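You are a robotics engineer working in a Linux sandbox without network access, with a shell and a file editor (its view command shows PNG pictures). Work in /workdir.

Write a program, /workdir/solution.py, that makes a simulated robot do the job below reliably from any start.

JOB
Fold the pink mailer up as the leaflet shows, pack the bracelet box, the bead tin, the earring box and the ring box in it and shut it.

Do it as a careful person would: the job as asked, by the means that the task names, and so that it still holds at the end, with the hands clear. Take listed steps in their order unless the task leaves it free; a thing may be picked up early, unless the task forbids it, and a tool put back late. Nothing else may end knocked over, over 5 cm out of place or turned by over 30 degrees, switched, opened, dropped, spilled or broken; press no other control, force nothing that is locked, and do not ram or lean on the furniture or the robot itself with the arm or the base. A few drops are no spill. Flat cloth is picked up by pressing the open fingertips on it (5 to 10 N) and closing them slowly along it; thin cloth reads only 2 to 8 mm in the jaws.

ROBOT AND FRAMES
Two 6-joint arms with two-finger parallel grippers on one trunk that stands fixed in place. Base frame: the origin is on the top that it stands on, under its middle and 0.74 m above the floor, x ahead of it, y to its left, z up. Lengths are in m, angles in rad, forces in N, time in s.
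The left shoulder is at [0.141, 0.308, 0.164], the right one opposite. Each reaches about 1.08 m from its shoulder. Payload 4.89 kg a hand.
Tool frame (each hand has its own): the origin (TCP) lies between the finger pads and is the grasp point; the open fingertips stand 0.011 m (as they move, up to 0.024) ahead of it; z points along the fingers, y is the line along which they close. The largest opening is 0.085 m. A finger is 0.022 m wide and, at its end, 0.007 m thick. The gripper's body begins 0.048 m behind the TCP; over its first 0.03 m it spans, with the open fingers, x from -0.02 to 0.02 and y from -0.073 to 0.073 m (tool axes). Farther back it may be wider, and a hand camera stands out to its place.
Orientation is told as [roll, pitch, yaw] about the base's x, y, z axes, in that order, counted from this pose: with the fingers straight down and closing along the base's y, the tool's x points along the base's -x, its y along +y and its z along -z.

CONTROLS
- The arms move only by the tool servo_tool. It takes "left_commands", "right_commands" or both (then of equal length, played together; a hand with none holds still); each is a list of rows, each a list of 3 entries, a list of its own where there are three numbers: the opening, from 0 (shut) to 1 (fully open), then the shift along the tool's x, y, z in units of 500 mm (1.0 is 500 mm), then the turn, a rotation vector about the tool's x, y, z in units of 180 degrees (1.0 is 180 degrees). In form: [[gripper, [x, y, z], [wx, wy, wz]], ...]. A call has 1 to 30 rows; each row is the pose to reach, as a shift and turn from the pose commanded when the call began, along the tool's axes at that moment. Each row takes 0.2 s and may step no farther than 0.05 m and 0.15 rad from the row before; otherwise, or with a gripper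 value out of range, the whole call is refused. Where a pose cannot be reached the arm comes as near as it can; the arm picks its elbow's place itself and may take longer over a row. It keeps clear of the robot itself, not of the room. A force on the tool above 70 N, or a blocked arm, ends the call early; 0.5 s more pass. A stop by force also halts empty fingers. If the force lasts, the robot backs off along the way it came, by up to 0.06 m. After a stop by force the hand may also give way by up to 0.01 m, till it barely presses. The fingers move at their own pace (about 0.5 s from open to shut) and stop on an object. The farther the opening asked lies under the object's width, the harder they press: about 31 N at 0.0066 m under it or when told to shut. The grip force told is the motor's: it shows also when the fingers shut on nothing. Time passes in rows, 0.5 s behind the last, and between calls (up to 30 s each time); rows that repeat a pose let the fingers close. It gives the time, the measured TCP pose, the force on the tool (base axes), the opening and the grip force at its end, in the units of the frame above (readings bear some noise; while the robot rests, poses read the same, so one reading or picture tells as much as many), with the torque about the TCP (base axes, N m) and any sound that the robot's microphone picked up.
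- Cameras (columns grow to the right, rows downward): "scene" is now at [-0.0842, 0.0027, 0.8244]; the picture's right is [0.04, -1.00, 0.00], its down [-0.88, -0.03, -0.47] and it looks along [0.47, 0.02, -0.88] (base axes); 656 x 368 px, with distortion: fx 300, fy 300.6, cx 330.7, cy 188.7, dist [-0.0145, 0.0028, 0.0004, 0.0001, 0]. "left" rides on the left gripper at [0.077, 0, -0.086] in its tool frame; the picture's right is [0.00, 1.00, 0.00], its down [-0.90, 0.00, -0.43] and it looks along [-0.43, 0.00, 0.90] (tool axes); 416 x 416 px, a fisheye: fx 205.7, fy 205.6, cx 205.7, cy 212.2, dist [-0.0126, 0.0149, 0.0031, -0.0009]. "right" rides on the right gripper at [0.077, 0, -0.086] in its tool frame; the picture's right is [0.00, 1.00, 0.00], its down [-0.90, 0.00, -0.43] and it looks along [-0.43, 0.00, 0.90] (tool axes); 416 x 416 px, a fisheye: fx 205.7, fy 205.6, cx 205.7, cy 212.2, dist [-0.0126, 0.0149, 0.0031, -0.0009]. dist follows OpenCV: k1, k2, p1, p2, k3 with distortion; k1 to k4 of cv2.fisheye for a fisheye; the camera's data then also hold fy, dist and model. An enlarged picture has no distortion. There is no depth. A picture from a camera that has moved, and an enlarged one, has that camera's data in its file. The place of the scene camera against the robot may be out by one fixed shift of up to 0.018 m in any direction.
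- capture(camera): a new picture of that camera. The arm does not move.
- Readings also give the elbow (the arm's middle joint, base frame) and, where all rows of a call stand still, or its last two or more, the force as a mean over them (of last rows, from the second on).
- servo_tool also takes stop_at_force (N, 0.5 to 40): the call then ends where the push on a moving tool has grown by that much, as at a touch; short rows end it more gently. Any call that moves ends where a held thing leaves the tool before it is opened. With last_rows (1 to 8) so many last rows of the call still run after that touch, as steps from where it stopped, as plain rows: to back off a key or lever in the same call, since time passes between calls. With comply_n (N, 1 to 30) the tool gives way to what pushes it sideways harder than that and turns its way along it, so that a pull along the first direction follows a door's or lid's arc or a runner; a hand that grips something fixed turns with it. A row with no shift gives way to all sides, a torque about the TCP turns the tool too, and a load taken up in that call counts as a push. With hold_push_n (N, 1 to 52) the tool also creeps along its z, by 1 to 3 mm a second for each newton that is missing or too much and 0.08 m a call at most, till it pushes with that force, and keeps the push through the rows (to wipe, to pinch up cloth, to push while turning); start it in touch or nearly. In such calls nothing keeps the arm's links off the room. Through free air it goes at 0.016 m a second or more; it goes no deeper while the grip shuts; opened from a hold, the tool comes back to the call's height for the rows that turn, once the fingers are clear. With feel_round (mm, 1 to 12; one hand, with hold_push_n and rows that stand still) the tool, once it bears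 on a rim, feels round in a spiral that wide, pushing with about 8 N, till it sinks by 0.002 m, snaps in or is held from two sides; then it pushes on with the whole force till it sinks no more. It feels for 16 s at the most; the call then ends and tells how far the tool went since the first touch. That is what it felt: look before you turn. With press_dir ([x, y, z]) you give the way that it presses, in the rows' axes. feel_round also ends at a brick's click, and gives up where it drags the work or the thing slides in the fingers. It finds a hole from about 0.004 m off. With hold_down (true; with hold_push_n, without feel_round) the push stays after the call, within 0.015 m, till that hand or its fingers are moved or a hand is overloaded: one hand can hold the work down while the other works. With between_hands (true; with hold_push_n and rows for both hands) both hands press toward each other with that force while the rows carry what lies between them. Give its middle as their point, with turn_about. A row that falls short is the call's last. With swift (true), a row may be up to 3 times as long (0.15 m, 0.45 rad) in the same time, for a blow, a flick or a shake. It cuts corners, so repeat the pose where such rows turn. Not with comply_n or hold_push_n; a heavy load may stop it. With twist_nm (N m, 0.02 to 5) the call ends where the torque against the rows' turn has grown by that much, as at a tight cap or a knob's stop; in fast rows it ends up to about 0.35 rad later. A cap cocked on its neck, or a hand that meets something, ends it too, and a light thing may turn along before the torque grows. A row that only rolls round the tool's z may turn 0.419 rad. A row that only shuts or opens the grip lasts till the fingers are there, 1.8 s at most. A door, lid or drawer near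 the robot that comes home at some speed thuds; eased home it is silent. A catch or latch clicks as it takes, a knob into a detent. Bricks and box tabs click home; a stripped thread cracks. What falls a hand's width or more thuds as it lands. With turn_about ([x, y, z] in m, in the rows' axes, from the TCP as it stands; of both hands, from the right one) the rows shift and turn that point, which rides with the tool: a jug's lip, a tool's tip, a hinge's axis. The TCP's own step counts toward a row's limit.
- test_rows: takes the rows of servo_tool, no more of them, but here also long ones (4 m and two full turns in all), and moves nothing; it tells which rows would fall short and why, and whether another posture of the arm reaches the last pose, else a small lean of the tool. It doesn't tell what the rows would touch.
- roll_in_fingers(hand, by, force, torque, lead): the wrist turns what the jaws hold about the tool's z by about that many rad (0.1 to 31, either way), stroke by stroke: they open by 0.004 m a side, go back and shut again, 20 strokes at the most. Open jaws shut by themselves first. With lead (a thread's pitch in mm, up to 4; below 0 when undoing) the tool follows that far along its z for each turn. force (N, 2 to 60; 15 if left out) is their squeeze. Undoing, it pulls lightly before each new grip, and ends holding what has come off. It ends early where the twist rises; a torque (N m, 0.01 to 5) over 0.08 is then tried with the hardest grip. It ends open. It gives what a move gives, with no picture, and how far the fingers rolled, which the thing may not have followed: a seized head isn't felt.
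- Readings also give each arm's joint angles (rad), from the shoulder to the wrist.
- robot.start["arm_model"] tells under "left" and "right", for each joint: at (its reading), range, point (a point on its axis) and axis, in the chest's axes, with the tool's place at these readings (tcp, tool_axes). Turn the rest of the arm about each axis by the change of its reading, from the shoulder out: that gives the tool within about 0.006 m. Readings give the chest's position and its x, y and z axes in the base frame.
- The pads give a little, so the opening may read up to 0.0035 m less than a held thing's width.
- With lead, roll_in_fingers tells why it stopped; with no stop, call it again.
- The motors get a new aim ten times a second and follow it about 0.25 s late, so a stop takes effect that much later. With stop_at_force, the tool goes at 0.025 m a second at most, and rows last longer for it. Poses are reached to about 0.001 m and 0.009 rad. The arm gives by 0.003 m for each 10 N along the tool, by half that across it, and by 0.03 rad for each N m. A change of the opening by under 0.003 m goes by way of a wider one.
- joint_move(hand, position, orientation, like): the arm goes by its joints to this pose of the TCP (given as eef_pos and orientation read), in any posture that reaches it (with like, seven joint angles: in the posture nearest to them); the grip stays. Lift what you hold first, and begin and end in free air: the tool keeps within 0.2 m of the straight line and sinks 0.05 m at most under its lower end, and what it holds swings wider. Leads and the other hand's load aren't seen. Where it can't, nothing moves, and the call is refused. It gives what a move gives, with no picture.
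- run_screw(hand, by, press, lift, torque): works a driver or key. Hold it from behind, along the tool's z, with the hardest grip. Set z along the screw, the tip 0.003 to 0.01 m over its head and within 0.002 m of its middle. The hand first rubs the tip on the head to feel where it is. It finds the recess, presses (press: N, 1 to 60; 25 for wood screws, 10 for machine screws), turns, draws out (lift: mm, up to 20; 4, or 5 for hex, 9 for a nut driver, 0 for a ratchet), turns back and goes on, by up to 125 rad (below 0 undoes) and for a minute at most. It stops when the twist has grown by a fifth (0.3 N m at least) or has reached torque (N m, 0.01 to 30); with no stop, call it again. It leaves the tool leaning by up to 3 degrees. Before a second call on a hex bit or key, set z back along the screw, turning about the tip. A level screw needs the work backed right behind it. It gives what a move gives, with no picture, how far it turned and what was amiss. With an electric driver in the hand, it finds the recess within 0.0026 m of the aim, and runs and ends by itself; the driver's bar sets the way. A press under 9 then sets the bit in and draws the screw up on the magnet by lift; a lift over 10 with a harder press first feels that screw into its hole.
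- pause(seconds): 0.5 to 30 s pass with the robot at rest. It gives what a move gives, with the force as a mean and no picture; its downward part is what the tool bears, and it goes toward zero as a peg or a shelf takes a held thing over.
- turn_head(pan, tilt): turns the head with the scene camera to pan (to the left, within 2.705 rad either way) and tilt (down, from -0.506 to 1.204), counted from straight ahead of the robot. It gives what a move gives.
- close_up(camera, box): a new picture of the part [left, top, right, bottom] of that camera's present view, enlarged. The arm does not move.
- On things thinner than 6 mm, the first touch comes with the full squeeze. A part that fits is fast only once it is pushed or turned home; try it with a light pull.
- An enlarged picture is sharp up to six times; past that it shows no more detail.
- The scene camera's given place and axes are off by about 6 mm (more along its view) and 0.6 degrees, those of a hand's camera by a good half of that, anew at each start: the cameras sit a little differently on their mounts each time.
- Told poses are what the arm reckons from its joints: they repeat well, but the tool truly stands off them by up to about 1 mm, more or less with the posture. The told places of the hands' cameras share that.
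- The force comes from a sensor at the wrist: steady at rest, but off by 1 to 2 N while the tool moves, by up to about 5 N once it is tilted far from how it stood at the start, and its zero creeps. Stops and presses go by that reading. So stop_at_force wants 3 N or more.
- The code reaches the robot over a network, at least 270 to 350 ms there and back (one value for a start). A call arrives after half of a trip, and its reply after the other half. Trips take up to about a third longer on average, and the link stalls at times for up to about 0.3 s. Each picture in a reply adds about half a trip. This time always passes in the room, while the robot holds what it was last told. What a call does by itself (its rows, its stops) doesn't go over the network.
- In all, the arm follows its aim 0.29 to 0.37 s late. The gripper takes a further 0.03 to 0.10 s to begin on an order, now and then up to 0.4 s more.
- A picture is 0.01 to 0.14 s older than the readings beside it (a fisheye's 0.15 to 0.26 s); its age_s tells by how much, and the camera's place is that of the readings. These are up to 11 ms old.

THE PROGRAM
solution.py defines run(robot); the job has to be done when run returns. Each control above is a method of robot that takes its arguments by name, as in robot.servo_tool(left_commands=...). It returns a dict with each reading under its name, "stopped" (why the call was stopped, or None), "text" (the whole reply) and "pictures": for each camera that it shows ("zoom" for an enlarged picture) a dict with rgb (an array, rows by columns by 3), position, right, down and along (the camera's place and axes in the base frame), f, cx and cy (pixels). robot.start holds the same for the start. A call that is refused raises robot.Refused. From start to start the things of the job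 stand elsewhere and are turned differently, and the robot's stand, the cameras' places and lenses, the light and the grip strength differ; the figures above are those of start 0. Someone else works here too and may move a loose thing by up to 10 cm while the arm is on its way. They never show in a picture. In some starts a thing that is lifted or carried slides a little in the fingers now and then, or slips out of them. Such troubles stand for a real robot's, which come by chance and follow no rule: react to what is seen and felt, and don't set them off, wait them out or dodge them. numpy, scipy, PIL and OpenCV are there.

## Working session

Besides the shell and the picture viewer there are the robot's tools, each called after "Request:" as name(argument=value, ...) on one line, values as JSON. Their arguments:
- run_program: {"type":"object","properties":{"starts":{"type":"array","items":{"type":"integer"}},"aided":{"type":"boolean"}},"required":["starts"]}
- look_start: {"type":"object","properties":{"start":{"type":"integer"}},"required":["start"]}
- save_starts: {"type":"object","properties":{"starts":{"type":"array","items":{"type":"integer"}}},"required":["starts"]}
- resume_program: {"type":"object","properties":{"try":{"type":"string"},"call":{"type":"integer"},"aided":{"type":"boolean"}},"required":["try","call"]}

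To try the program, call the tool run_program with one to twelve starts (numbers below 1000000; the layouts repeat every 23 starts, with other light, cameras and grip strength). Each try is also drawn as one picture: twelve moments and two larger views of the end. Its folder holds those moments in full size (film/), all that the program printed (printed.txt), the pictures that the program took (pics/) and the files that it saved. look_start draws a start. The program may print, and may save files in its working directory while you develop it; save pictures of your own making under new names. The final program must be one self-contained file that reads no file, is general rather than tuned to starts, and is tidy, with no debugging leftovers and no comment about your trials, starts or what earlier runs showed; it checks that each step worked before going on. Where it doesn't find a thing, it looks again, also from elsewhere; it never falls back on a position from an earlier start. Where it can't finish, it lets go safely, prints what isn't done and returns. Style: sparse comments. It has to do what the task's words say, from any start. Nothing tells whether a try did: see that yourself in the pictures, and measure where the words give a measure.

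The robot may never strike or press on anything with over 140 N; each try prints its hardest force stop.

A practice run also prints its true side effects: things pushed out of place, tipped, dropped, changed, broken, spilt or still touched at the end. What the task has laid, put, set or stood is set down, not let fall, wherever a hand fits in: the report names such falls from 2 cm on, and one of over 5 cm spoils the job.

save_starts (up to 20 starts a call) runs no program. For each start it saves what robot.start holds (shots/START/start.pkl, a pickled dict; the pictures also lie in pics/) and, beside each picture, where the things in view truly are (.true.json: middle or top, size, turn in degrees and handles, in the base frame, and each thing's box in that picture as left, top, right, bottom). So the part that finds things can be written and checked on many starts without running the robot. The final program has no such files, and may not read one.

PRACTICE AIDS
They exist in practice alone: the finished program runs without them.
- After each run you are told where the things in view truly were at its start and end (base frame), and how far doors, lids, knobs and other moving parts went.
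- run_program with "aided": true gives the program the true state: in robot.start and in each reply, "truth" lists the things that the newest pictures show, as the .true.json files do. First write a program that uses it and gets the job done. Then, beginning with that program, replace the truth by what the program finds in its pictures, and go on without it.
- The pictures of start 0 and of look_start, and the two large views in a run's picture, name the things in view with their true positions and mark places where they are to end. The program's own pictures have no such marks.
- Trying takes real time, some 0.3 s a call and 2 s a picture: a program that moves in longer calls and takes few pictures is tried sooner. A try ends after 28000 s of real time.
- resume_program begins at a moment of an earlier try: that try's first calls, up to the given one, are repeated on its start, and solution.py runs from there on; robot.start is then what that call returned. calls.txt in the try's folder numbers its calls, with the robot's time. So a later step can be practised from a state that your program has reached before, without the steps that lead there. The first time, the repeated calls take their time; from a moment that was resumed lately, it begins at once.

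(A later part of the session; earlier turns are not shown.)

View /workdir/runs/047_start167/film.png

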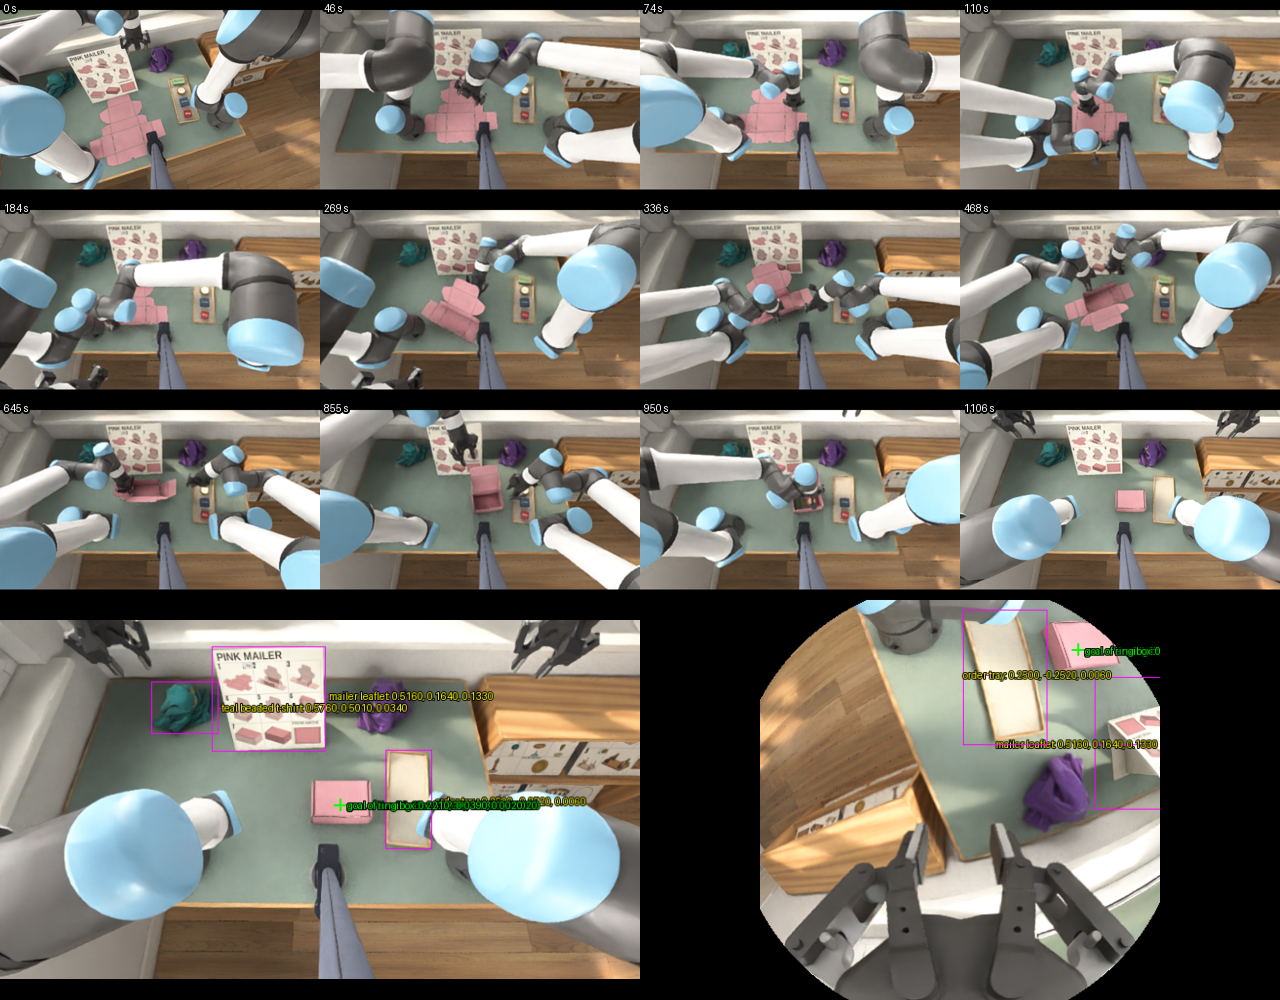

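```bash
cd /workdir; grep -n -B22 -A6 "TRUTH moved mailer leaflet" runs/047_start167/log.txt | cut -c1-230; head -12 runs/047_start167/log.txt | cut -c1-200; grep -H "map leaflet" runs/047_start*/log.txt runs/045_start*/log.txt | cut -c1-150
```

```text
120-  130 t319/869/41 follow [-0 -1 1 0] rbe=87 b=69 | r[ 91.4   8.2 101.9] F[-0.8  1.4 -0.1] w0
121-  131 t321/874/41 let_go [-0 -1 1 0] f=88 | l[-29.3 -56.6  28. ] F[-0.4  0.2  0.6] w30
122-  132 t322/876/41 let_go [-0 -1 1 0]  | l[-29.9 -56.   98.4] F[-0.2 -0.1  0.3] w30
123-LOCATE 135 t322/903/42 place [193.4 150.6 292.5] error [-0.5 -0.2  0.5] views [('s', 133), ('l', 134), ('r', 135)] met [610. 629. 863.] missed [0. 5. 0.] doubt [0.2 0.3 0.1] | wrong  | true l=-32 rbe=87 b=69 f=88 rfe=-11 lfe=-
124-CHOOSE 135 t322/903/42 right front ear room 24 ('right', 3, 3, 'Pinch')
125-  136 t326/907/42 travel [-1 -0 1 0]  | l[-29.  -55.7  98.2] F[-0.  -0.3  0.3] w34
126-  138 t333/915/42 travel [-1 -0 1 0]  | r[ 129.7 -110.1   66.3] F[-0.3  1.5  1.6] w0
127-CONFIRM 140 t333/940/43 place [193.4 150.5 292.5] error [-0.6 -0.2  0.5] views [('s', 133), ('l', 134), ('r', 135), ('l', 139), ('r', 140)] met [611. 629. 863. 622. 754.] missed [0. 5. 0. 0. 0.] doubt [0.2 0.2 0.1] | wrong  | 
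128-  141 t336/943/43 take_wall [-1 -0 1 0]  | l[-30.3 -57.7  28.7] F[ 0.1 -0.1  0.7] w34
129-  142 t339/950/43 grip [0 -1 1 -1] f=90 | l[-29.7 -55.9  28.7] F[-0.4 -0.2  0.6] w2
130-  143 t340/955/43 follow [0 -1 1 -1]  | r[117.6 -85.2  16. ] F[-0.8  1.7  1. ] w0
131-  144 t344/969/43 follow [0 -1 1 -1] rfe=149 | r[ 54.4 -23.4  16. ] F[-0.1  1.9  1.6] w0
132-  146 t356/1015/43 follow [0 -1 1 -1] rfe=88 | r[117.7 -26.1  91.8] F[-1.3  1.3  1. ] w0
133-  147 t357/1018/43 let_go [0 -1 1 -1] f=88 | l[-29.6 -55.9  29.2] F[-0.3 -0.1  0.1] w30
134-  148 t359/1021/43 let_go [0 -1 1 -1]  | l[-30.2 -56.3  98.4] F[-0.3 -0.1  0.1] w30
135-  153 t368/1076/44 travel [-0 -0 1 -0]  | l[-506.9  168.8  359.3] F[0.  0.3 0.5] w30
136-  156 t378/1097/44 travel [-0 -0 1 -0]  | r[ 758.7 -348.1  360. ] F[0.2 0.3 0. ] w0
137-  158 t383/1119/45 travel [-0 0 1 -0]  | l[-21.6  98.8 214.9] F[0.2 0.9 0.5] w30
138-LOCATE 159 t383/1139/46 place [192.8 149.8 292.2] error [-0.1  0.2 -0.2] views [('s', 149), ('l', 150), ('r', 151), ('s', 157), ('l', 159)] met [ 772.  623.  994. 1372. 1275.] missed [ 0. 13.  0.  0.  0.] doubt [0.2 0.2 0.1] |
139-CHOOSE 159 t383/1139/46 left back ear room -20 None
140-CARRY 159 t383/1144/50 right 4 20 [192.8 149.8 292.2] -> [232.8 149.8 112.2] gaps post/pedestal [69.8  9.7]
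141-  160 t392/1159/50 travel [-0 0 1 -0]  | l[-173.9 -325.2  358.6] F[0.  0.1 0.5] w30
142:    TRUTH moved mailer leaflet [477. 163. 133.] -> [516. 164. 133.] -87.0 0
143-  162 t402/1178/50 travel [-0 0 1 -0]  | r[-71.8 -58.1  93.3] F[ 0.1 -1.  -0.3] w34
144-CONFIRM 163 t402/1195/50 place [192.9 149.8 292.2] error [-0.1  0.1 -0.2] views [('l', 150), ('r', 151), ('s', 157), ('l', 159), ('r', 163)] met [ 631.  994. 1372. 1275.  695.] missed [0. 0. 0. 0. 0.] doubt [0.2 0.2 0.1] | wro
145-  164 t404/1198/50 take_wall [-0 0 1 -0]  | r[-44.8 -56.1  28.8] F[ 0.2 -2.   0. ] w34
146-  165 t407/1205/50 grip [-0 0 1 -0]  | r[-45.6 -55.5  29.4] F[ 0.1 -1.2 -0.3] w2
147-  167 t416/1243/50 carry [16 36 1 180] f=90 | r[60.  93.1 29.5] F[-0.9  1.3  1. ] w2
148-  168 t418/1247/50 let_go [-0 1 1 -0] f=88 | r[-44.9 -56.1  29.8] F[ 0.4 -0.7  1.6] w30
  2 t3/5/0 begin [0 0 0 0]  | l[472.6 -40.7 380. ] F[ 0.2  0.3 -0.4] w85 r[ 527.6 -611.6  379.7] F[-0.3  0.1 -0.1] w85
  3 t9/13/0 travel [0 0 0 0]  | l[156.4 682.8 360. ] F[0.6 0.2 0.2] w85
  4 t12/21/0 travel [0 0 0 0]  | r[ 155.5 -683.   360.3] F[ 0.1 -0.3  0.7] w85
  map tray [ 247.3 -268.9  263.7] error [ -2.7 -16.9  -0.3]
  map leaflet [483.7 148.6 271.9] error [  6.7 -14.4  -0.1]
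  7 t21/64/4 travel [-12 -0 1 1]  | l[-41.1 100.7 198.5] F[-0.2  0.6 -0.7] w85
  9 t24/89/4 travel [-12 -0 1 1]  | l[-35.1  67.9 205.3] F[ 0.   0.4 -0.1] w85
  12 t32/118/4 travel [-12 -0 1 1]  | r[ 36.4  88.4 202.2] F[-0.2  1.   0.7] w85
  15 t38/147/4 travel [-12 -0 1 1]  | l[-283.7  303.8  359.8] F[ 0.1 -0.1 -0.3] w85
  16 t41/152/4 travel [-12 -0 1 1]  | r[ 44.3  55.3 204.8] F[-0.8  0.8  1.4] w85
  map tray [ 248.1 -250.7  264. ] error [-1.9  1.3  0. ]
  map leaflet [480.7 163.7 272. ] error [ 3.7  0.7 -0. ]
runs/047_start161/log.txt:  map leaflet [-207.5 -189.6   76.7]
runs/047_start161/log.txt:  map leaflet [-195.1 -169.7   76.8]
runs/047_start167/log.txt:  map leaflet [483.7 148.6 271.9] error [  6.7 -14.4  -0.1]
runs/047_start167/log.txt:  map leaflet [480.7 163.7 272. ] error [ 3.7  0.7 -0. ]
runs/047_start169/log.txt:  map leaflet [-183.3 -159.3   94.2]
runs/047_start169/log.txt:  map leaflet [-175.7 -142.4   94. ]
runs/047_start170/log.txt:  map leaflet [496.3 164.8 261.4] error [14.3 -1.2  0.4]
runs/047_start170/log.txt:  map leaflet [484.7 168.7 261.1] error [2.7 2.7 0.1]
runs/047_start172/log.txt:  map leaflet [502.4 146.7 270.6] error [25.4 18.7 -0.4]
runs/047_start172/log.txt:  map leaflet [481.6 129.8 271. ] error [4.6 1.8 0. ]
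runs/047_start174/log.txt:  map leaflet [501.5 155.9 260.9] error [22.5  6.9 -0.1]
runs/047_start174/log.txt:  map leaflet [484.2 149.  261. ] error [ 5.2 -0.  -0. ]
runs/047_start177/log.txt:  map leaflet [-161.5 -179.6   90.7]
runs/047_start177/log.txt:  map leaflet [-167.5 -178.4   91. ]
runs/047_start178/log.txt:  map leaflet [482.  112.2 253.3] error [ 4.  -6.8  0.3]
runs/047_start178/log.txt:  map leaflet [482.5 118.4 253.7] error [ 4.5 -0.6  0.7]
runs/047_start179/log.txt:  map leaflet [506.1 171.6 281.2] error [ 36.1 -10.4  -0.8]
runs/047_start179/log.txt:  map leaflet [474.1 180.9 281.6] error [ 4.1 -1.1 -0.4]
runs/047_start180/log.txt:  map leaflet [-158.1 -176.7   93.3]
runs/047_start180/log.txt:  map leaflet [-175.3 -173.7   92.4]
runs/047_start181/log.txt:  map leaflet [498.5 171.  266.9] error [18.5 -9.   0.9]
runs/047_start181/log.txt:  map leaflet [484.6 180.7 266.4] error [4.6 0.7 0.4]
runs/047_start182/log.txt:  map leaflet [476.1 123.8 261.3] error [20.1 -3.2  0.3]
runs/047_start182/log.txt:  map leaflet [460.9 127.2 261.4] error [4.9 0.2 0.4]
runs/045_start139/log.txt:  map leaflet [499.2 191.  281.5] error [ 5.2 18.   0.5]
runs/045_start139/log.txt:  map leaflet [497.  176.3 281.4] error [3.  3.3 0.4]
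runs/045_start140/log.txt:  map leaflet [-180.7 -167.7   94.3]
runs/045_start140/log.txt:  map leaflet [-186.  -141.4   94.6]
runs/045_start141/log.txt:  map leaflet [492.6 140.  271. ] error [ -3.4 -14.    1. ]
runs/045_start141/log.txt:  map leaflet [496.9 152.5 270.4] error [ 0.9 -1.5  0.4]
runs/045_start142/log.txt:  map leaflet [-190.6 -107.8   82.7]
runs/045_start142/log.txt:  map leaflet [-187.1 -121.2   82.2]
runs/045_start143/log.txt:  map leaflet [498.2 138.9 260.2] error [ 8.2 10.9  1.2]
runs/045_start143/log.txt:  map leaflet [496.5 132.3 259.8] error [6.5 4.3 0.8]
runs/045_start145/log.txt:  map leaflet [471.8 133.3 268.8] error [ 13.8 -14.7  -0.2]
runs/045_start145/log.txt:  map leaflet [461.8 149.5 268.7] error [ 3.8  1.5 -0.3]
runs/045_start148/log.txt:  map leaflet [451.5 174.6 275.6] error [-2.5  7.6 -0.4]
runs/045_start148/log.txt:  map leaflet [457.4 168.7 275.6] error [ 3.4  1.7 -0.4]
runs/045_start150/log.txt:  map leaflet [-162.3 -107.2   91. ]
runs/045_start150/log.txt:  map leaflet [-173.5 -123.2   91.1]
runs/045_start152/log.txt:  map leaflet [-187.6 -127.1  105.8]
runs/045_start152/log.txt:  map leaflet [-195.8 -143.3  105.8]
runs/045_start153/log.txt:  map leaflet [492.2 179.3 268.3] error [16.2  9.3  0.3]
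runs/045_start153/log.txt:  map leaflet [478.9 171.4 268.1] error [2.9 1.4 0.1]
runs/045_start158/log.txt:  map leaflet [493.6 178.4 265.9] error [13.6 -1.6 -0.1]
runs/045_start158/log.txt:  map leaflet [483.2 184.1 266.3] error [3.2 4.1 0.3]
runs/045_start160/log.txt:  map leaflet [-174.  -135.7   85.3]
runs/045_start160/log.txt:  map leaflet [-174.3 -138.7   85.6]
```

```bash
cd /workdir; grep -n -B12 -A30 "TRUTH moved order tray" runs/047_start169/log.txt | cut -c1-230
```

```text
96-  105 t262/781/30 travel [1 -1 1 0]  | l[-117.1 -109.3   71.9] F[-0.2  0.5  1.6] w0
97-CONFIRM 107 t262/800/31 place [258.3 -44.9 188.9] error [ 1.3 -0.1  0.1] views [('s', 101), ('l', 102), ('r', 103), ('l', 106), ('r', 107)] met [ 620. 1110.  633.  546.  739.] missed [0. 2. 0. 0. 0.] doubt [0.2 0.2 0.1] | wrong
98-  108 t265/802/31 take_wall [1 -0 1 0]  | r[ 44.4 -57.2  28.8] F[-0.9  0.5  1.1] w34
99-  109 t268/806/31 grip [1 1 1 0] f=90 | r[ 44.2 -56.1  29.1] F[0.5 0.  0.2] w2
100-  110 t270/814/31 follow [1 1 1 0]  | l[-118.   -84.5   14.4] F[-0.5 -0.5  1.2] w0
101-  111 t273/822/31 follow [2 1 1 0] lfe=148 | l[-54.5 -22.6  14.7] F[-1.5  0.5  1. ] w0
102-  113 t285/851/31 follow [1 1 1 0] lfe=88 | l[-98.6 -26.3 100.1] F[ 0.1 -0.1  0.5] w0
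103-  114 t287/854/31 let_go [1 1 1 0] f=88 | r[ 44.6 -56.2  29.4] F[-0.5  0.5  0.1] w30
104-  115 t288/855/31 let_go [1 1 1 0]  | r[ 71.  -55.9  94.3] F[-0.1  0.4 -0.6] w30
105-  120 t297/884/32 travel [0 1 1 1]  | l[  -9.2 -735.   358.7] F[-0.7  0.1  0.1] w0
106-  123 t308/898/32 travel [0 1 1 1]  | r[194.8 614.  361.3] F[-0.6  0.9  0.5] w30
107-  125 t314/917/33 travel [-0 1 1 0]  | l[-56.7   5.  219.4] F[-1.2  0.4  0.5] w0
108:    TRUTH moved order tray [227. 244.   7.] -> [197. 243.   6.] -26.0 0
109-  127 t318/929/34 travel [-1 1 1 0]  | l[   4.1 -182.4  360.8] F[-0.5  0.4  0.4] w0
110-  129 t324/937/34 travel [-1 1 1 0]  | r[-19.4  10.1 226.6] F[-0.5  0.3  0.1] w30
111-LOCATE 130 t324/945/35 place [256.6 -45.5 188.5] error [-0.3  0.6  0.5] views [('s', 116), ('l', 117), ('r', 118), ('s', 124), ('l', 126), ('r', 130)] met [ 671.  810.  667. 1465. 1531. 1608.] missed [ 0.  3.  1.  0. 17. 20.] 
112-CHOOSE 130 t324/945/35 right back ear room -20 None
113-CARRY 130 t324/953/41 right 4 13 [256.6 -45.5 188.5] -> [ 256.6 -145.5  308.5] gaps post/pedestal [57.2 46.2]
114-  131 t333/961/41 travel [-0 1 1 0]  | r[-71.9 -56.3  93.8] F[ 0.6 -0.1  0.8] w34
115-CONFIRM 132 t333/970/41 place [256.7 -45.5 188.6] error [-0.3  0.6  0.4] views [('r', 118), ('s', 124), ('l', 126), ('r', 130), ('r', 132)] met [ 666. 1466. 1531. 1608.  813.] missed [ 1.  0. 17. 20.  0.] doubt [0.2 0.2 0.1] |
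116-  133 t336/972/41 take_wall [-0 1 1 0]  | r[-45.8 -57.2  29.6] F[-0.  -0.2  0.5] w34
117-  134 t338/978/41 grip [1 -1 1 0] f=90 | r[-45.6 -57.3  29.4] F[-0.4 -0.4  0.7] w2
118-  135 t344/993/41 carry [13 99 1 120]  | r[84.7 87.2 29.5] F[-0.5  0.8  1.9] w2
119-  136 t346/996/41 let_go [1 1 1 0] f=88 | r[-45.4 -54.6  28.7] F[ 0.2 -0.1  0.9] w30
120-  137 t347/998/41 let_go [1 1 1 0]  | r[-70.9 -55.8  94.5] F[ 1.   0.1 -0.7] w30
121-LOCATE 140 t347/1028/41 place [ 258.  -145.5  308.8] error [-0.4  0.3  0.2] views [('s', 138), ('l', 139), ('r', 140)] met [1202.  680.  811.] missed [1. 2. 2.] doubt [0.3 0.3 0.1] | wrong  | true rfe=-9 f=88 lfe=88 b=70 lbe=8
122-CHOOSE 140 t347/1028/42 right back ear room 18 ('right', 1, 5, 'Press')
123-  141 t353/1033/42 travel [-0 0 1 0]  | r[-237.5 -362.7  358.5] F[0.  0.4 0.8] w30
124-  142 t356/1036/42 travel [-0 0 1 0]  | l[-43.7 -15.4  93.7] F[0.2 0.6 0.3] w0
125-  144 t365/1051/43 travel [-0 0 1 0]  | r[203.6  88.2  54.7] F[-1.5 -0.4  1.3] w0
126-CONFIRM 146 t365/1075/43 place [ 257.7 -144.8  308.7] error [0.4 0.1 0.3] views [('s', 138), ('l', 139), ('r', 140), ('l', 145), ('r', 146)] met [1195.  682.  774. 1131.  858.] missed [ 8.  0. 39.  0. 96.] doubt [0.2 0.2 0.1] 
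127-  147 t368/1078/43 hold_down [0 0 1 0]  | l[-17.7  -0.2  10.3] F[ 0.  -0.1  0.1] w0
128-  148 t370/1081/43 hold_down [0 0 1 0]  | l[-15.9   0.5   5.4] F[-1.8 -0.2  5.7] w0
129-  150 t374/1090/43 follow [3 -0 1 0]  | r[124.7  86.7  14.4] F[-2.1 -0.2  0.8] w0
130-  151 t377/1101/43 follow [3 0 1 0] rbe=152 b=76 | r[53.1 28.8 14.9] F[-0.  -0.4  0.5] w0
131-  153 t389/1140/43 follow [3 0 1 0] rbe=90 b=70 | r[ 90.3   8.7 100. ] F[-0.5  0.8  1.3] w0
132-  154 t391/1144/43 let_go [2 0 1 0]  | l[-42.9 -15.4  84.8] F[ 1.7  0.7 -0.7] w0
133-LOCATE 157 t391/1192/44 place [ 259.2 -145.9  308.8] error [-0.1 -0.2  0.2] views [('s', 155), ('l', 156), ('r', 157)] met [ 877. 1087.  887.] missed [6. 7. 2.] doubt [0.2 0.2 0.1] | wrong  | true rfe=-9 f=88 lfe=88 rbe=90 b=7
134-CHOOSE 157 t391/1192/44 right front ear room 11 ('right', 2, 0, 'Pinch')
135-  159 t401/1210/44 travel [-0 -0 1 0]  | l[-71.  -55.4  93.1] F[ 0.2  0.9 -1.1] w34
136-  160 t403/1214/44 travel [-0 -0 1 0]  | r[ 128.9 -109.2   64.8] F[-1.1  0.1  1. ] w0
137-CONFIRM 162 t403/1240/45 place [ 258.9 -146.   308.8] error [0.1 0.  0.2] views [('s', 155), ('l', 156), ('r', 157), ('l', 161), ('r', 162)] met [ 876. 1085.  886.  791.  348.] missed [7. 7. 2. 3. 2.] doubt [0.2 0.2 0.1] | wro
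138-  163 t406/1244/45 take_wall [0 0 1 0]  | l[-44.5 -57.9  28.4] F[0.7 0.4 0.3] w34
```

```bash
cd /workdir; grep -n -A32 "CHOOSE.*bracelet box" runs/047_start169/log.txt | head -60 | cut -c1-250; grep -n "spot\|map" runs/047_start169/log.txt | head -30 | cut -c1-200
```

```text
281:CHOOSE 331 t743/2617/64 bracelet box room 16 ('right', 0)
282-  332 t749/2622/64 travel [-1 1 1 -0]  | l[-293.1  380.7  360.5] F[ 0.3 -0.1  1.2] w40
283-  333 t752/2626/65 travel [-1 1 1 -0]  | l[-533.5  337.   360.4] F[0.5 1.5 1. ] w40
284-  334 t756/2632/65 travel [-1 1 1 -0]  | r[255.2  47.6 360.6] F[-0.6 -0.3 -0.3] w50
285-  335 t758/2635/65 travel [-1 1 1 -0]  | l[-292.7  380.3  359.4] F[-0.2  0.2  1.2] w40
286-  337 t767/2645/65 travel [-1 1 1 -0]  | r[-452.   320.5  -10.6] F[1.2 2.7 0.1] w58
287-    > stopped in row 10 (right hand): the force on the tool passed its limit at 77 N (the readings are from after the stop); the commanded pose is now the measured one
288-PRINT Trying again: a move was stopped in row 10 (right hand): the force on the tool passed its limit at 77 N (the readings are from after the stop); the commanded pose is now the measured one
289-  339 t771/2660/65 travel [-1 -0 1 0]  | l[-862.2  203.2  360.4] F[0.8 0.5 0.8] w40
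290-  341 t781/2677/66 travel [-1 -0 1 0]  | r[ 415.8 -266.3  366.9] F[-0.3  0.6  0.9] w65
291-LOCATE 342 t781/2683/66 place [ 256.1 -196.8  290. ] error [-0.5  1.1  0. ] views [('s', 338), ('s', 342)] met [174. 876.] missed [44.  0.] doubt [0.3 0.3 0.3] | wrong  | true rfe=90 f=90 ro=90 rt=91 ri=89 lfe=90 rbe=90 lo=90 b=91 lt=88 lbe=90 l=
292:CHOOSE 342 t781/2683/66 bracelet box room 16 ('right', 0)
293-  343 t785/2687/66 travel [-0 1 1 0]  | l[-999.7 -161.5  361.2] F[ 0.6 -0.2  1.7] w40
294-  345 t794/2698/66 travel [-0 1 1 0]  | r[-521.5  191.7  116.7] F[0.2 0.2 0.5] w65
295-  spot right 346 bracelet box [250.2 352.2  59.7   6.3] error [-0.8  0.2 -2.3  0.3]
296-  347 t797/2708/67 pack [-0 1 1 0]  | r[-518.6  182.7   36.9] F[-0.4  0.1  0.5] w65
297-  348 t798/2709/67 pack [-0 1 1 0]  | r[-518.7  183.    16.6] F[-0.9 -0.   1. ] w65
298-  349 t801/2712/67 grip [-0 1 1 0]  | r[-518.9  182.7   18.1] F[-0.7 -0.2  0. ] w47
299-    TRUTH moved bracelet box [251. 352.  16.] -> [251. 352. 119.] -29.0 0
300-  350 t803/2715/67 pack [-0 1 1 0]  | r[-517.8  182.5  116.9] F[-1.1  0.5  0.1] w47
301-    TRUTH moved bracelet box [251. 352. 119.] -> [ 244. -163.  116.] -159.0 10
302-  351 t808/2723/67 travel [-0 1 1 0]  | r[-36.6   0.5 113.2] F[0.4 0.1 1.1] w46
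303-CONFIRM 352 t808/2733/67 place [ 256.8 -196.5  289.8] error [-0.4  0.3  0.2] views [('s', 338), ('s', 342), ('r', 352)] met [174. 876. 414.] missed [44.  0. 12.] doubt [0.3 0.2 0.2] | wrong  | true f=90 lfe=90 lo=90 b=91 lt=88 lbe=90 l=-29 li=91 
304-    TRUTH moved bracelet box [ 244. -163.  116.] -> [ 245. -163.   89.] -159.0 10
305-  353 t810/2736/67 set_down [-0 0 1 0]  | r[-36.2   0.7  86.5] F[-0.8  0.1  1.4] w46
306-    TRUTH moved bracelet box [ 245. -163.   89.] -> [ 245. -163.   17.] -159.0 10
307-  354 t814/2742/67 set_down [-0 0 1 0]  | r[-36.5   0.7  14. ] F[-0.9 -0.5  0.1] w46
308-  355 t816/2746/67 set_down [-0 0 1 0]  | r[-36.3   0.7  12.6] F[-0.8 -0.4  1.1] w55
309-  356 t818/2748/67 set_down [-0 0 1 0]  | r[-31.1  -0.2 115.7] F[-0.8  0.3  0.5] w55
310-LOCATE 358 t818/2770/67 place [ 256.6 -196.3  289.8] error [-0.2  0.5  0.2] views [('s', 357), ('r', 358)] met [511. 379.] missed [ 1. 40.] doubt [0.3 0.3 0.3] | wrong  | true f=90 lfe=90 lo=90 b=91 lt=88 l=-29 rw=92 li=91 lw=91 t=42
311-CHOOSE 358 t818/2770/67 bead tin room 25 ('right', 0)
312-  359 t823/2775/67 travel [-0 0 1 0]  | r[-458.   148.5  116.6] F[-0.5  0.1  0.8] w74
313-  spot right 360 bead tin [216.  285.    0.    5.6] error [-1.   2.   0.  -0.4]
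314-PRINT Trying again: the bead tin has moved
315-LOCATE 361 t823/2791/68 place [ 256.  -196.4  289.7] error [-0.   1.   0.3] views [('s', 361)] met [389.] missed [18.] doubt [0.7 0.4 0.5] | wrong  | true f=90 lfe=90 lo=90 b=91 lt=88 lbe=90 l=-29 rw=92 li=91 lw=91 t=42
316-CHOOSE 361 t823/2791/68 bead tin room 25 ('left', 32)
317-  362 t832/2801/68 travel [-0 1 1 0]  | r[-152.1 -399.7  361.1] F[-0.5 -0.3  1.1] w74
318-  363 t838/2809/69 travel [-0 1 1 0]  | l[-466.6  124.4  115.5] F[0.3 0.3 1.6] w74
319-  spot left 364 bead tin [215.1 285.1   0.    5.6] error [-1.9  2.1  0.  -0.4]
320-  365 t840/2821/69 pack [-0 1 1 0]  | l[-466.7  123.5   40.4] F[0.1 0.4 3.3] w74
321-  366 t842/2823/69 pack [-0 1 1 0]  | l[-466.8  123.3   18.3] F[-0.4  0.4  1.5] w74
322-  367 t844/2826/69 grip [-0 1 1 0]  | l[-466.1  123.9   19. ] F[-0.3  0.4  1.2] w56
323-    TRUTH moved bead tin [217. 283.  17.] -> [215. 281. 118.] -31.0 0
324-  368 t846/2829/69 pack [-0 1 1 0]  | l[-466.4  123.2  116.5] F[-0.6  0.2  1.4] w56
4:  map tray [227.6 229.3 163.4] error [  0.6 -14.7  -0.6]
5:  map leaflet [-183.3 -159.3   94.2]
11:  map tray [227.1 241.6 164. ] error [ 0.1 -2.4 -0. ]
12:  map leaflet [-175.7 -142.4   94. ]
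17:  spot scene 20 bracelet box [261.2 358.8  71.9   5.8] error [ 0.2 -2.2 -0.1 -0.2]
18:  spot scene 20 bead tin [240.  285.2   0.    5.9] error [ 0.  -1.8  0.  -1.1]
19:  spot scene 20 earring box [218.1 208.4  77.4   5.8] error [ 1.1 -1.6 -0.6 -1.2]
20:  spot scene 20 ring box [195.7 132.3  70.    5.9] error [ 0.7 -1.7  0.  -2.1]
295:  spot right 346 bracelet box [250.2 352.2  59.7   6.3] error [-0.8  0.2 -2.3  0.3]
313:  spot right 360 bead tin [216.  285.    0.    5.6] error [-1.   2.   0.  -0.4]
319:  spot left 364 bead tin [215.1 285.1   0.    5.6] error [-1.9  2.1  0.  -0.4]
339:  spot left 379 earring box [179.5 211.6  68.1   5.6] error [-1.5 -0.4  0.1 -0.4]
345:  spot right 383 earring box [178.5 212.2  67.3   5.7] error [-2.5  0.2 -0.7 -0.3]
364:  spot left 398 ring box [145.2 139.4  59.6   5.8] error [ 0.2 -0.6 -0.4 -0.2]
369:  spot left 401 ring box [145.4 139.3  59.8   5.9] error [ 0.4 -0.7 -0.2 -0.1]
```

```bash
cd /workdir; cat src/g_eyes.py
```

```text
# Getting about among the things on the table, and looking at them.

CAMERA, SIGHT = np.array([77, 0, -86]), np.array([-0.17, 0, 0.985])


class Rover(Arms):
    def __init__(self, robot):
        super().__init__(robot)
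        self.shape, self.place, self.planner, self.things = {}, None, None, goods()

    def obstacles(self):
        """What stands on the table, and the mailer with some play in its lid."""
        if self.planner is None:
            return Cloud(level(grid(np.arange(330, 760, 20), np.arange(-820, 820, 20)), 280))
        back = self.shape.get('back', 0)
        card = [surface({**self.shape, 'back': back + play}) for play in ((-8, 0, 8) if back else (0,))]
        return Cloud(np.vstack([self.planner.points, to_base(np.vstack(card), self.place)]), 9)

    def park(self, hand, needed, places=()):
        """Goes to a pose that is clear of the other arm's needed balls and of the mailer at these places."""
        card = Cloud(spread(rim([self.shape]), np.array([self.place, *places])).reshape(-1, 3))

        def room(pose):
            B = balls(hand, joints(hand, [pose]), pose.opening)
            return min(card.room(B)[0], room_between(needed, B).min(), 30)

        if room(self.aim[hand]) > 12:
            return True
        goals = [goal.opened(self.aim[hand].opening) for goal in PARKS[hand]]
        rooms, obstacles = np.array([room(goal) for goal in goals]), self.obstacles()
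        way = np.abs(joints(hand, goals) - joints(hand, [self.aim[hand]]))[:, :3].sum(1)
        return any(self.travel(hand, goals[i], obstacles) for i in np.argsort(0.1 * way - rooms) if rooms[i] >= np.clip(rooms.max(), 2, 8))

    def park_both(self, at=0):
        for hand in 2 * HANDS:
            home = PARKS[hand][at]
            if np.linalg.norm(self.aim[hand].tip - home.tip) > 5:
                self.travel(hand, home.opened(self.aim[hand].opening), self.obstacles())

    def reach(self, hand, goal, work=(), places=()):
        """Goes to the goal. The other arm makes way for that and for the poses of the work."""
        poses = [goal, *work]
        needed = balls(hand, joints(hand, poses), np.array([p.opening for p in poses]))
        if self.park(OTHER[hand], needed, places) and self.travel(hand, goal, self.obstacles()):
            return
        self.park_both()
        if not (self.park(OTHER[hand], needed, places) and self.travel(hand, goal, self.obstacles())):
            raise Failed('no free way for the %s arm' % hand)


class Eyes(Rover):
    def __init__(self, robot):
        super().__init__(robot)
        self.cameras = {hand: Camera(hand, 3 * [4] + 3 * [0.5]) for hand in HANDS}
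        self.cameras['scene'] = Camera('scene', 3 * [14] + 3 * [0.8])
        self.scene, self.views, self.table, self.tray, self.leaflet = None, [], None, None, None

    def view(self, camera, around=None):
        """A new picture. Around points, it is an enlarged one of the scene camera."""
        if around is None:
            picture = self.call('capture', camera=camera)['pictures'][camera]
        else:
            pixels = self.scene.project(around)
            low = np.clip(pixels.min(0) - 14, 0, self.scene.size - 60)
            high = np.clip(pixels.max(0) + 14, low + 60, self.scene.size)
            picture = self.call('close_up', camera=camera, box=[int(v) for v in (*low, *high)])['pictures']['zoom']
        for hand in HANDS:
            self.settle(hand)
        clutter = np.zeros((0, 3)) if self.planner is None else self.planner.points
        return View(self.cameras[camera], picture, *self.screens(), clutter)

    def screens(self):
        """Balls and their radii round what may hide the mailer: the robot, and the things that it holds or has packed."""
        things = [to_base(thing.spot + (0, y, 12), self.place) for thing in self.things if thing.packed for y in (-15, 15)]
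        things += [self.aim[self.load[0]].tip] if self.load else []
        groups = [(POST_BALLS[:29], POST_RADII[:29]), (np.reshape(things, (-1, 3)), len(things) * [38])]
        for hand in HANDS:
            B = self.balls(hand)[0]
            linkage = [B[FINGERS - 4:FINGERS].mean(0), *(B[FINGERS - 2:FINGERS] + B[FINGERS + 2::3]) / 2]
            groups += [(B, RADII), (linkage, (30, 20, 20)), (PEDESTAL[hand], PEDESTAL_RADII)]
        return [np.concatenate(part) for part in zip(*groups)]

    def card(self, *shapes):
        return to_base(rim(shapes or [self.shape]), self.place)

    def sees(self, hand):
        """Whether the mailer is near enough in front of this hand's camera."""
        pose = self.aim[hand]
        to_card = (self.card() - pose.tcp) @ pose.R - CAMERA
        away = np.linalg.norm(to_card, axis=1)
        return np.mean((to_card @ SIGHT > 0.7 * away) & (away < 480)) > 0.15

    def look_from(self, hand, target, distance):
        """Moves the hand's camera to a view of the target that is unlike its present one."""
        opening, now = self.aim[hand].opening, self.aim[hand]
        leans = [(0, 0)] + [(lean, toward) for lean in (18, 36) for toward in range(0, 360, 60)]
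        axes = [tool(camera, *lean) for camera in range(0, 360, 30) for lean in leans]
        poses = [Pose(target - R @ (distance * SIGHT + CAMERA - tip_ahead(opening) * Z), R, opening) for R in axes]
        q = joints(hand, poses)
        B = balls(hand, q, opening)
        room = np.minimum(own_room(hand, q, B), self.obstacles().room(B[:, INBOARD:], RADII[INBOARD:]) - 45)
        cost = np.abs((q - joints(hand, [now])) * (1, 1, 1, 0.5, 0.5, 0.3)).sum(1) + [400 * (1 + R[2, 2]) for R in axes]
        if np.linalg.norm(now.tip - target) < distance:
            cost += [500 * (R[:, 0] @ now.R[:, 0] > 0.1) for R in axes]
        for i in np.argsort(np.where(room > 10, cost, np.inf))[:min(3, np.sum(room > 10))]:
            if self.park(OTHER[hand], B[i:i + 1]) and self.travel(hand, poses[i], self.obstacles()):
                return [self.view(hand)]
        return []

    def map_table(self):
        """Finds in the scene picture what stands on the table."""
        self.table = find_table(self.scene)
        mailer = mailer_model([*self.place, *[self.shape.get(name, 0) for name in CREASES]])
        self.tray = find_tray(self.scene, self.table, self.tray)
        self.leaflet = find_leaflet(self.scene, self.table, mailer, self.leaflet)
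        if self.tray is None or self.leaflet is None:
            raise Failed('cannot find the tray and the leaflet')
        clutter = [to_base(TRAY_POINTS, self.tray), to_base(BOARD, self.leaflet), find_heaps(self.scene, self.table)]
        self.planner = Planner(np.vstack(clutter), self.table, self.things)

    def survey(self, shapes):
        """Clears the scene camera's view and searches the whole table."""
        self.park_both(ASIDE)
        self.scene = self.view('scene')
        yaws = np.arange(0, 360, 8) if self.place is None else self.place[2] + np.arange(-64, 65, 8)
        places = places_in(FLOOR[0, 0], FLOOR[-1, -1], 15, yaws)
        places = places[inside(places, find_table(self.scene)) > 20]
        fit = max((search_mailer(self.scene, shape, places) for shape in shapes), key=lambda fit: fit.merit)
        if fit.met.sum() < 300:
            raise Failed('cannot find the mailer')
        self.place, self.shape = fit.place, fit.shape
        self.map_table()
        self.views = [self.view('scene', self.card(*shapes))]

    def calibrate(self):
        """Finds how the cameras sit on their mounts, from several views of the flat blank."""
        middle = to_base((0, 45, 0), self.place)
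        for hand in HANDS:
            self.views += self.look_from(hand, middle, 310) + self.look_from(hand, middle, 310)
        cameras, blank = list(self.cameras.values()), rigid(mailer_model(np.zeros(3 + len(CREASES))))
        fit = Fit(self.views, 'mailer', blank, [*self.place, 0.5] + 18 * [0], [30, 30, 5, 0] + [d for c in cameras for d in c.doubt], 25,
                  lambda x, view: x[4:].reshape(3, 6)[cameras.index(view.camera)])
        if not fit.agrees:
            raise Failed('the views of the blank disagree')
        for camera, mount in zip(cameras, fit.x[4:].reshape(3, 6)):
            camera.mount = mount
        self.place = fit.x[:3]
        self.map_table()

    def locate(self, task=None):
        """Finds the mailer's place and folds anew, and with that whether the task has worked. Looks on till that is clear."""
        worked = {name: a for name, a in (task.after if task else {}).items() if name in CREASES and not locked(self.shape, side_of(name))}
        shapes = [{**self.shape, **{name: u * a + (1 - u) * self.shape.get(name, 0) for name, a in worked.items()}}
                  for u in ((1, 0.5, 0) if worked else (1,))]
        self.views = [self.view('scene', self.card(*shapes))] + [self.view(hand) for hand in HANDS if self.sees(hand)]
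        for next_look in ('scene', *HANDS, None):
            fits = [fit_mailer(self.views, self.place, shape, 14, worked) for shape in shapes]
            fit = max(fits, key=lambda other: other.merit + 10 * (other is fits[0]))
            if fit.agrees:
                self.place, self.shape = fit.place, fit.shape
                rivals = [other for other in fits if task and task.done(other.shape) != task.done(fit.shape) and other.merit > fit.merit - 25]
                if next_look is None or fit.doubt[:3] @ (1, 1, 2) < 3.5 and not rivals:
                    return
            if next_look in HANDS:
                self.views += self.look_from(next_look, to_base((0, 30, 50), self.place), 290)
            elif fit.agrees:
                self.park_both(ASIDE)
                self.views.append(self.view('scene', self.card(*shapes)))
            elif next_look:
                self.survey(shapes)
        raise Failed('cannot make out the mailer')

    def confirm(self, hands):
        """Looks again from where the hands are; in doubt the scene camera decides. False if the mailer is not as it was."""
        self.views = self.views[-4:] + [self.view(hand) for hand in hands if self.sees(hand)]
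        fit = fit_mailer(self.views, self.place, self.shape, 5)
        if fit.agrees:
            self.place, self.shape = fit.place, fit.shape
            return True
        fit = fit_mailer([self.view('scene', self.card())], self.place, self.shape, 5)
        return fit.agrees and np.abs(fit.place - self.place).max() < 3

    def in_box(self, at):
        return self.shape.get('front', 0) > 45 and np.all(np.abs(to_local([*at[:2], 0], self.place)[:2]) < (80, 56))

    def ground(self, at):
        """The height of what a thing lies on there."""
        if self.in_box(at):
            x = to_local([*at[:2], 0], self.place)[0]
            return max([CARD] + [t.spot[2] + t.size[2] for t in self.things if t.packed and abs(t.spot[0] - x) < 45])
        return 6 * np.all(np.abs(to_local([*at[:2], 0], self.tray)[:2]) < (65, 160))

    def spot(self, thing, view, near):
        """Searches the view for the thing, round the points near. The leaflet's drawings are left out."""
        places = grid(*map(np.arange, near.min(0)[:2] - 130, near.max(0)[:2] + 130, (5, 5)))
        drawn = view.at(view.discs(to_base(BOARD, self.leaflet), np.full(len(BOARD), 8)), view.project(level(places, 20)))
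        thing.at = find_thing(view, thing, places[(cKDTree(near[:, :2]).query(places)[0] < 130) & ~drawn], self.ground)
        self.planner.update()
        return thing.at is not None

    def find_things(self):
        """Looks for what is missing: on the tray and then as far as the mailer, with the scene camera and the hands' ones."""
        tray = to_base(TRAY_POINTS * 1.15, self.tray)
        between = np.vstack([line((*self.tray[:2], 0), (*self.place[:2], 0), 20), tray, self.card()])

        def views():
            on_tray = sorted((to_base((0, y, 0), self.tray) for y in (0, 110, -110)), key=lambda target: -abs(target[1]))
            hands = sorted(HANDS, reverse=self.tray[1] < 0)
            for near, lookers, targets in ((tray, hands[:1], on_tray), (between, hands, [between[10], to_base((0, 0, 40), self.place)] + on_tray)):
                self.park_both(ASIDE)
                yield self.view('scene', near), near
                for hand, target in itertools.product(lookers, targets):
                    yield from ((view, near) for view in self.look_from(hand, target, 280))

        missing = [thing for thing in self.things if thing.at is None and not thing.packed]
        for view, near in views() if missing else ():
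            missing = [thing for thing in missing if not self.spot(thing, view, near)]
            if not missing:
                return
        if missing:
            raise Failed('cannot find the ' + missing[0].name)
```

```bash
cd /workdir; cat src/c_motion.py
```

```text
# Moving the arms.

def strict(room):
    """The robot refuses to come too near itself, so a lack of that room weighs more."""
    return np.minimum(room, 5 * room)


def own_room(hand, q, B):
    """For each row, the room to spare against the joints' ends, the arm itself, the post and the table.
    The wrist keeps away from the base's axis, where the arm could change its posture."""
    outer, radii = B[:, OUTBOARD - 5:], RADII[OUTBOARD - 5:]
    out = 425 * sin(q[:, 1]) + 392 * sin(q[:, 1] + q[:, 2]) + 100 * cos(q[:, 1] + q[:, 2] - q[:, 3])
    room = np.min([
        10 * np.minimum(q - JOINT_MIN, JOINT_MAX - q).min(1), strict(out - 105),
        strict(gaps(outer, radii, B[:, :INBOARD], RADII[:INBOARD]) - 32),
        strict(gaps(outer, radii, PEDESTAL[hand], PEDESTAL_RADII) - 28),
        strict(gaps(outer, radii, PEDESTAL[OTHER[hand]], PEDESTAL_RADII) - 34),
        strict(POST_SKIN.room(B) - 16),
        (np.minimum(B[..., :2] - WORKSPACE[0], WORKSPACE[1] - B[..., :2]) - RADII[:, None]).min((1, 2)),
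        (B[:, :GRIPPER, 2] - RADII[:GRIPPER]).min(1) - 40], 0)
    return np.nan_to_num(room, nan=-999)


def room_between(A, B):
    """Arm against arm; two grippers may come closer than the links."""
    inner, outer = np.s_[..., :GRIPPER, :], np.s_[..., GRIPPER:, :]
    return np.minimum.reduce([strict(gaps(A[inner], RADII[:GRIPPER], B, RADII) - 35),
                              strict(gaps(A[outer], RADII[GRIPPER:], B[inner], RADII[:GRIPPER]) - 35),
                              gaps(A[outer], RADII[GRIPPER:], B[outer], RADII[GRIPPER:]) - 4])


def joint_line(a, b):
    return np.linspace(a, b, int(np.ceil(np.abs((b - a) * (2, 2, 2, 1, 1, 0.7)).max() / 4)) + 2)


class Arms:
    def __init__(self, robot):
        self.robot, self.reply = robot, robot.start
        self.aim = {hand: self.pose(hand) for hand in HANDS}
        self.load, self.random = None, np.random.default_rng(0)

    def call(self, control, **arguments):
        reply = getattr(self.robot, control)(**arguments)
        if 'left_eef_pos' in reply:
            self.reply = reply
        return reply

    def pose(self, hand):
        R = Rotation.from_euler('xyz', self.reply[hand + '_orientation']).as_matrix() @ DOWN
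        opening = np.clip(1000 * self.reply[hand + '_grip_width'], 0, 85)
        return Pose(1000 * np.array(self.reply[hand + '_eef_pos']) + tip_ahead(opening) * R[:, 2], R, opening)

    def force(self, hand):
        return np.array(self.reply[hand + '_wrist_force'])

    def balls(self, hand):
        return balls(hand, joints(hand, [self.aim[hand]]), self.aim[hand].opening)

    def measured_aim(self, hand):
        now, opening = self.pose(hand), self.aim[hand].opening
        return Pose(now.tcp + tip_ahead(opening) * now.R[:, 2], now.R, opening)

    def settle(self, hand):
        """Rows count from the commanded pose, which a push leaves unknown. In free air it is the measured one."""
        now, aim = self.measured_aim(hand), self.aim[hand]
        if np.linalg.norm(now.tip - aim.tip) > 1.5 or np.linalg.norm(rotvec(now.R.T @ aim.R)) > 0.017:
            self.aim[hand] = now

    def play(self, paths, **options):
        """Plays rows of poses for one hand or both. Returns what the microphone and the stops told."""
        count = max(map(len, paths.values()))
        paths = {hand: path + path[-1:] * (count - len(path)) for hand, path in paths.items()}
        text, done = '', 0
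        while done < count:
            rows, first = {hand: [] for hand in paths}, done
            for i in range(first, min(count, first + 30)):
                turns = {hand: rotvec(self.aim[hand].R.T @ path[i].R) for hand, path in paths.items()}
                if max(map(np.linalg.norm, turns.values())) > 2.4:
                    break
                for hand, path in paths.items():
                    shift = self.aim[hand].R.T @ (path[i].tcp - self.aim[hand].tcp) / 500
                    grip = float(np.clip(path[i].opening / 85, 0, 1))
                    rows[hand].append([grip, shift.tolist(), (turns[hand] / np.pi).tolist()])
                done = i + 1
            reply = self.call('servo_tool', **{hand + '_commands': r for hand, r in rows.items()}, **options)
            text += reply['text']
            for hand, path in paths.items():
                self.aim[hand] = path[done - 1]
            if reply['stopped'] or 'out of reach' in reply['text']:
                meant = dict(self.aim)
                self.aim.update({hand: self.measured_aim(hand) for hand in (HANDS if reply['stopped'] else paths)})
                if 'left the tool' in reply['text']:
                    first += int(reply['stopped'].split()[3]) - 1
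                    rest = {hand: paths[hand][first:] if hand in paths else [meant[hand]] for hand in HANDS}
                    return text + self.play({hand: in_steps([self.aim[hand]] + rest[hand], 48, 8.5) for hand in HANDS}, **options)
                if not reply['stopped']:
                    raise OutOfReach('a pose is out of reach')
                if 'stop_at_force' not in options:
                    raise Stopped('a move was ' + reply['stopped'])
                break
        return text

    def move(self, hand, poses, step=40, turn=8, **options):
        return self.play({hand: in_steps([self.aim[hand]] + list(poses), step, turn)}, **options)

    def route(self, hand, goal, obstacles, margin):
        """Joint angles of a free way to the goal, or None."""
        def plain_room(B, q):
            """Each ball's room, and in the last column that of the whole arm against the robot."""
            return np.column_stack([obstacles.room(B[..., None, :], RADII[:, None]) - berth,
                                    np.minimum(own_room(hand, q, B), room_between(B, other) - 6) - margin])

        def room(q):
            """What the ends lack in room is forgiven only near them."""
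            B = balls(hand, q, opening)
            away = np.linalg.norm(B[:, None] - ends, axis=-1)
            away = np.concatenate([away, away.max(-1, keepdims=True)], -1)
            return (plain_room(B, q) + np.maximum(lack - 0.15 * np.maximum(away - 25, 0), 0).max(1)).min(1)

        def free(a, b):
            return room(joint_line(a, b)).min() > 0

        def length(*q):
            return sum(np.linalg.norm((b - a) * (1, 1, 1, 0.6, 0.6, 0.35)) for a, b in zip(q, q[1:]))

        start, other = self.aim[hand], self.balls(OTHER[hand])
        opening = max(start.opening, goal.opening)
        berth = np.where(np.arange(len(RADII)) < len(SHOULDER), 2, 30 if self.load and self.load[0] == hand else 16)
        a, b = joints(hand, [start, goal])
        ends = balls(hand, np.array([a, b]), opening)
        lack = 4 - plain_room(ends, np.array([a, b]))
        if lack[1, :-1].max() > 45 or lack[1, -1] > 26 + margin:
            return None
        if free(a, b):
            return [a, b]
        above = [joints(hand, [p.at(max(z, p.tip[2])) for z in (150, 220, 300)] + [p.back(70), p.back(160)])
                 for p in (start, goal)]
        middle = np.vstack(above + [(a + b) / 2])
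        middle = middle[np.isfinite(middle).all(1)]
        for spread in (0, 12, 25, 40):
            picks = middle[self.random.integers(len(middle), size=60)]
            vias = picks + spread * self.random.normal(size=picks.shape) if spread else middle
            vias = vias[room(vias) > 0]
            firsts, lasts = [v for v in vias if free(a, v)], [v for v in vias if free(v, b)]
            ways = sorted(([a, u, v, b] for u in firsts for v in lasts), key=lambda way: length(*way))
            for way in ways[:60]:
                if free(way[1], way[2]):
                    return way
        return None

    def rows_along(self, hand, way, opening):
        q = np.vstack([np.linspace(a, b, int(np.abs(b - a).max() * 2) + 2) for a, b in zip(way, way[1:])])
        poses = forward(hand, q, np.linspace(self.aim[hand].opening, opening, len(q)))
        rows = [self.aim[hand]]
        for before, pose in zip(poses, poses[1:]):
            if np.linalg.norm(pose.tcp - rows[-1].tcp) > 48 or np.linalg.norm(rotvec(rows[-1].R.T @ pose.R)) > 0.147:
                rows.append(before)
        return rows[1:] + poses[-1:]

    def travel(self, hand, goal, obstacles):
        """False if there is no free way. Where the robot refuses one, the next keeps wider of it."""
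        for margin in (0, 15, 30):
            self.settle(hand)
            way = self.route(hand, goal, obstacles, margin)
            if way is None:
                break
            with contextlib.suppress(OutOfReach):
                self.play({hand: self.rows_along(hand, way, goal.opening)})
                return True
        return False
```

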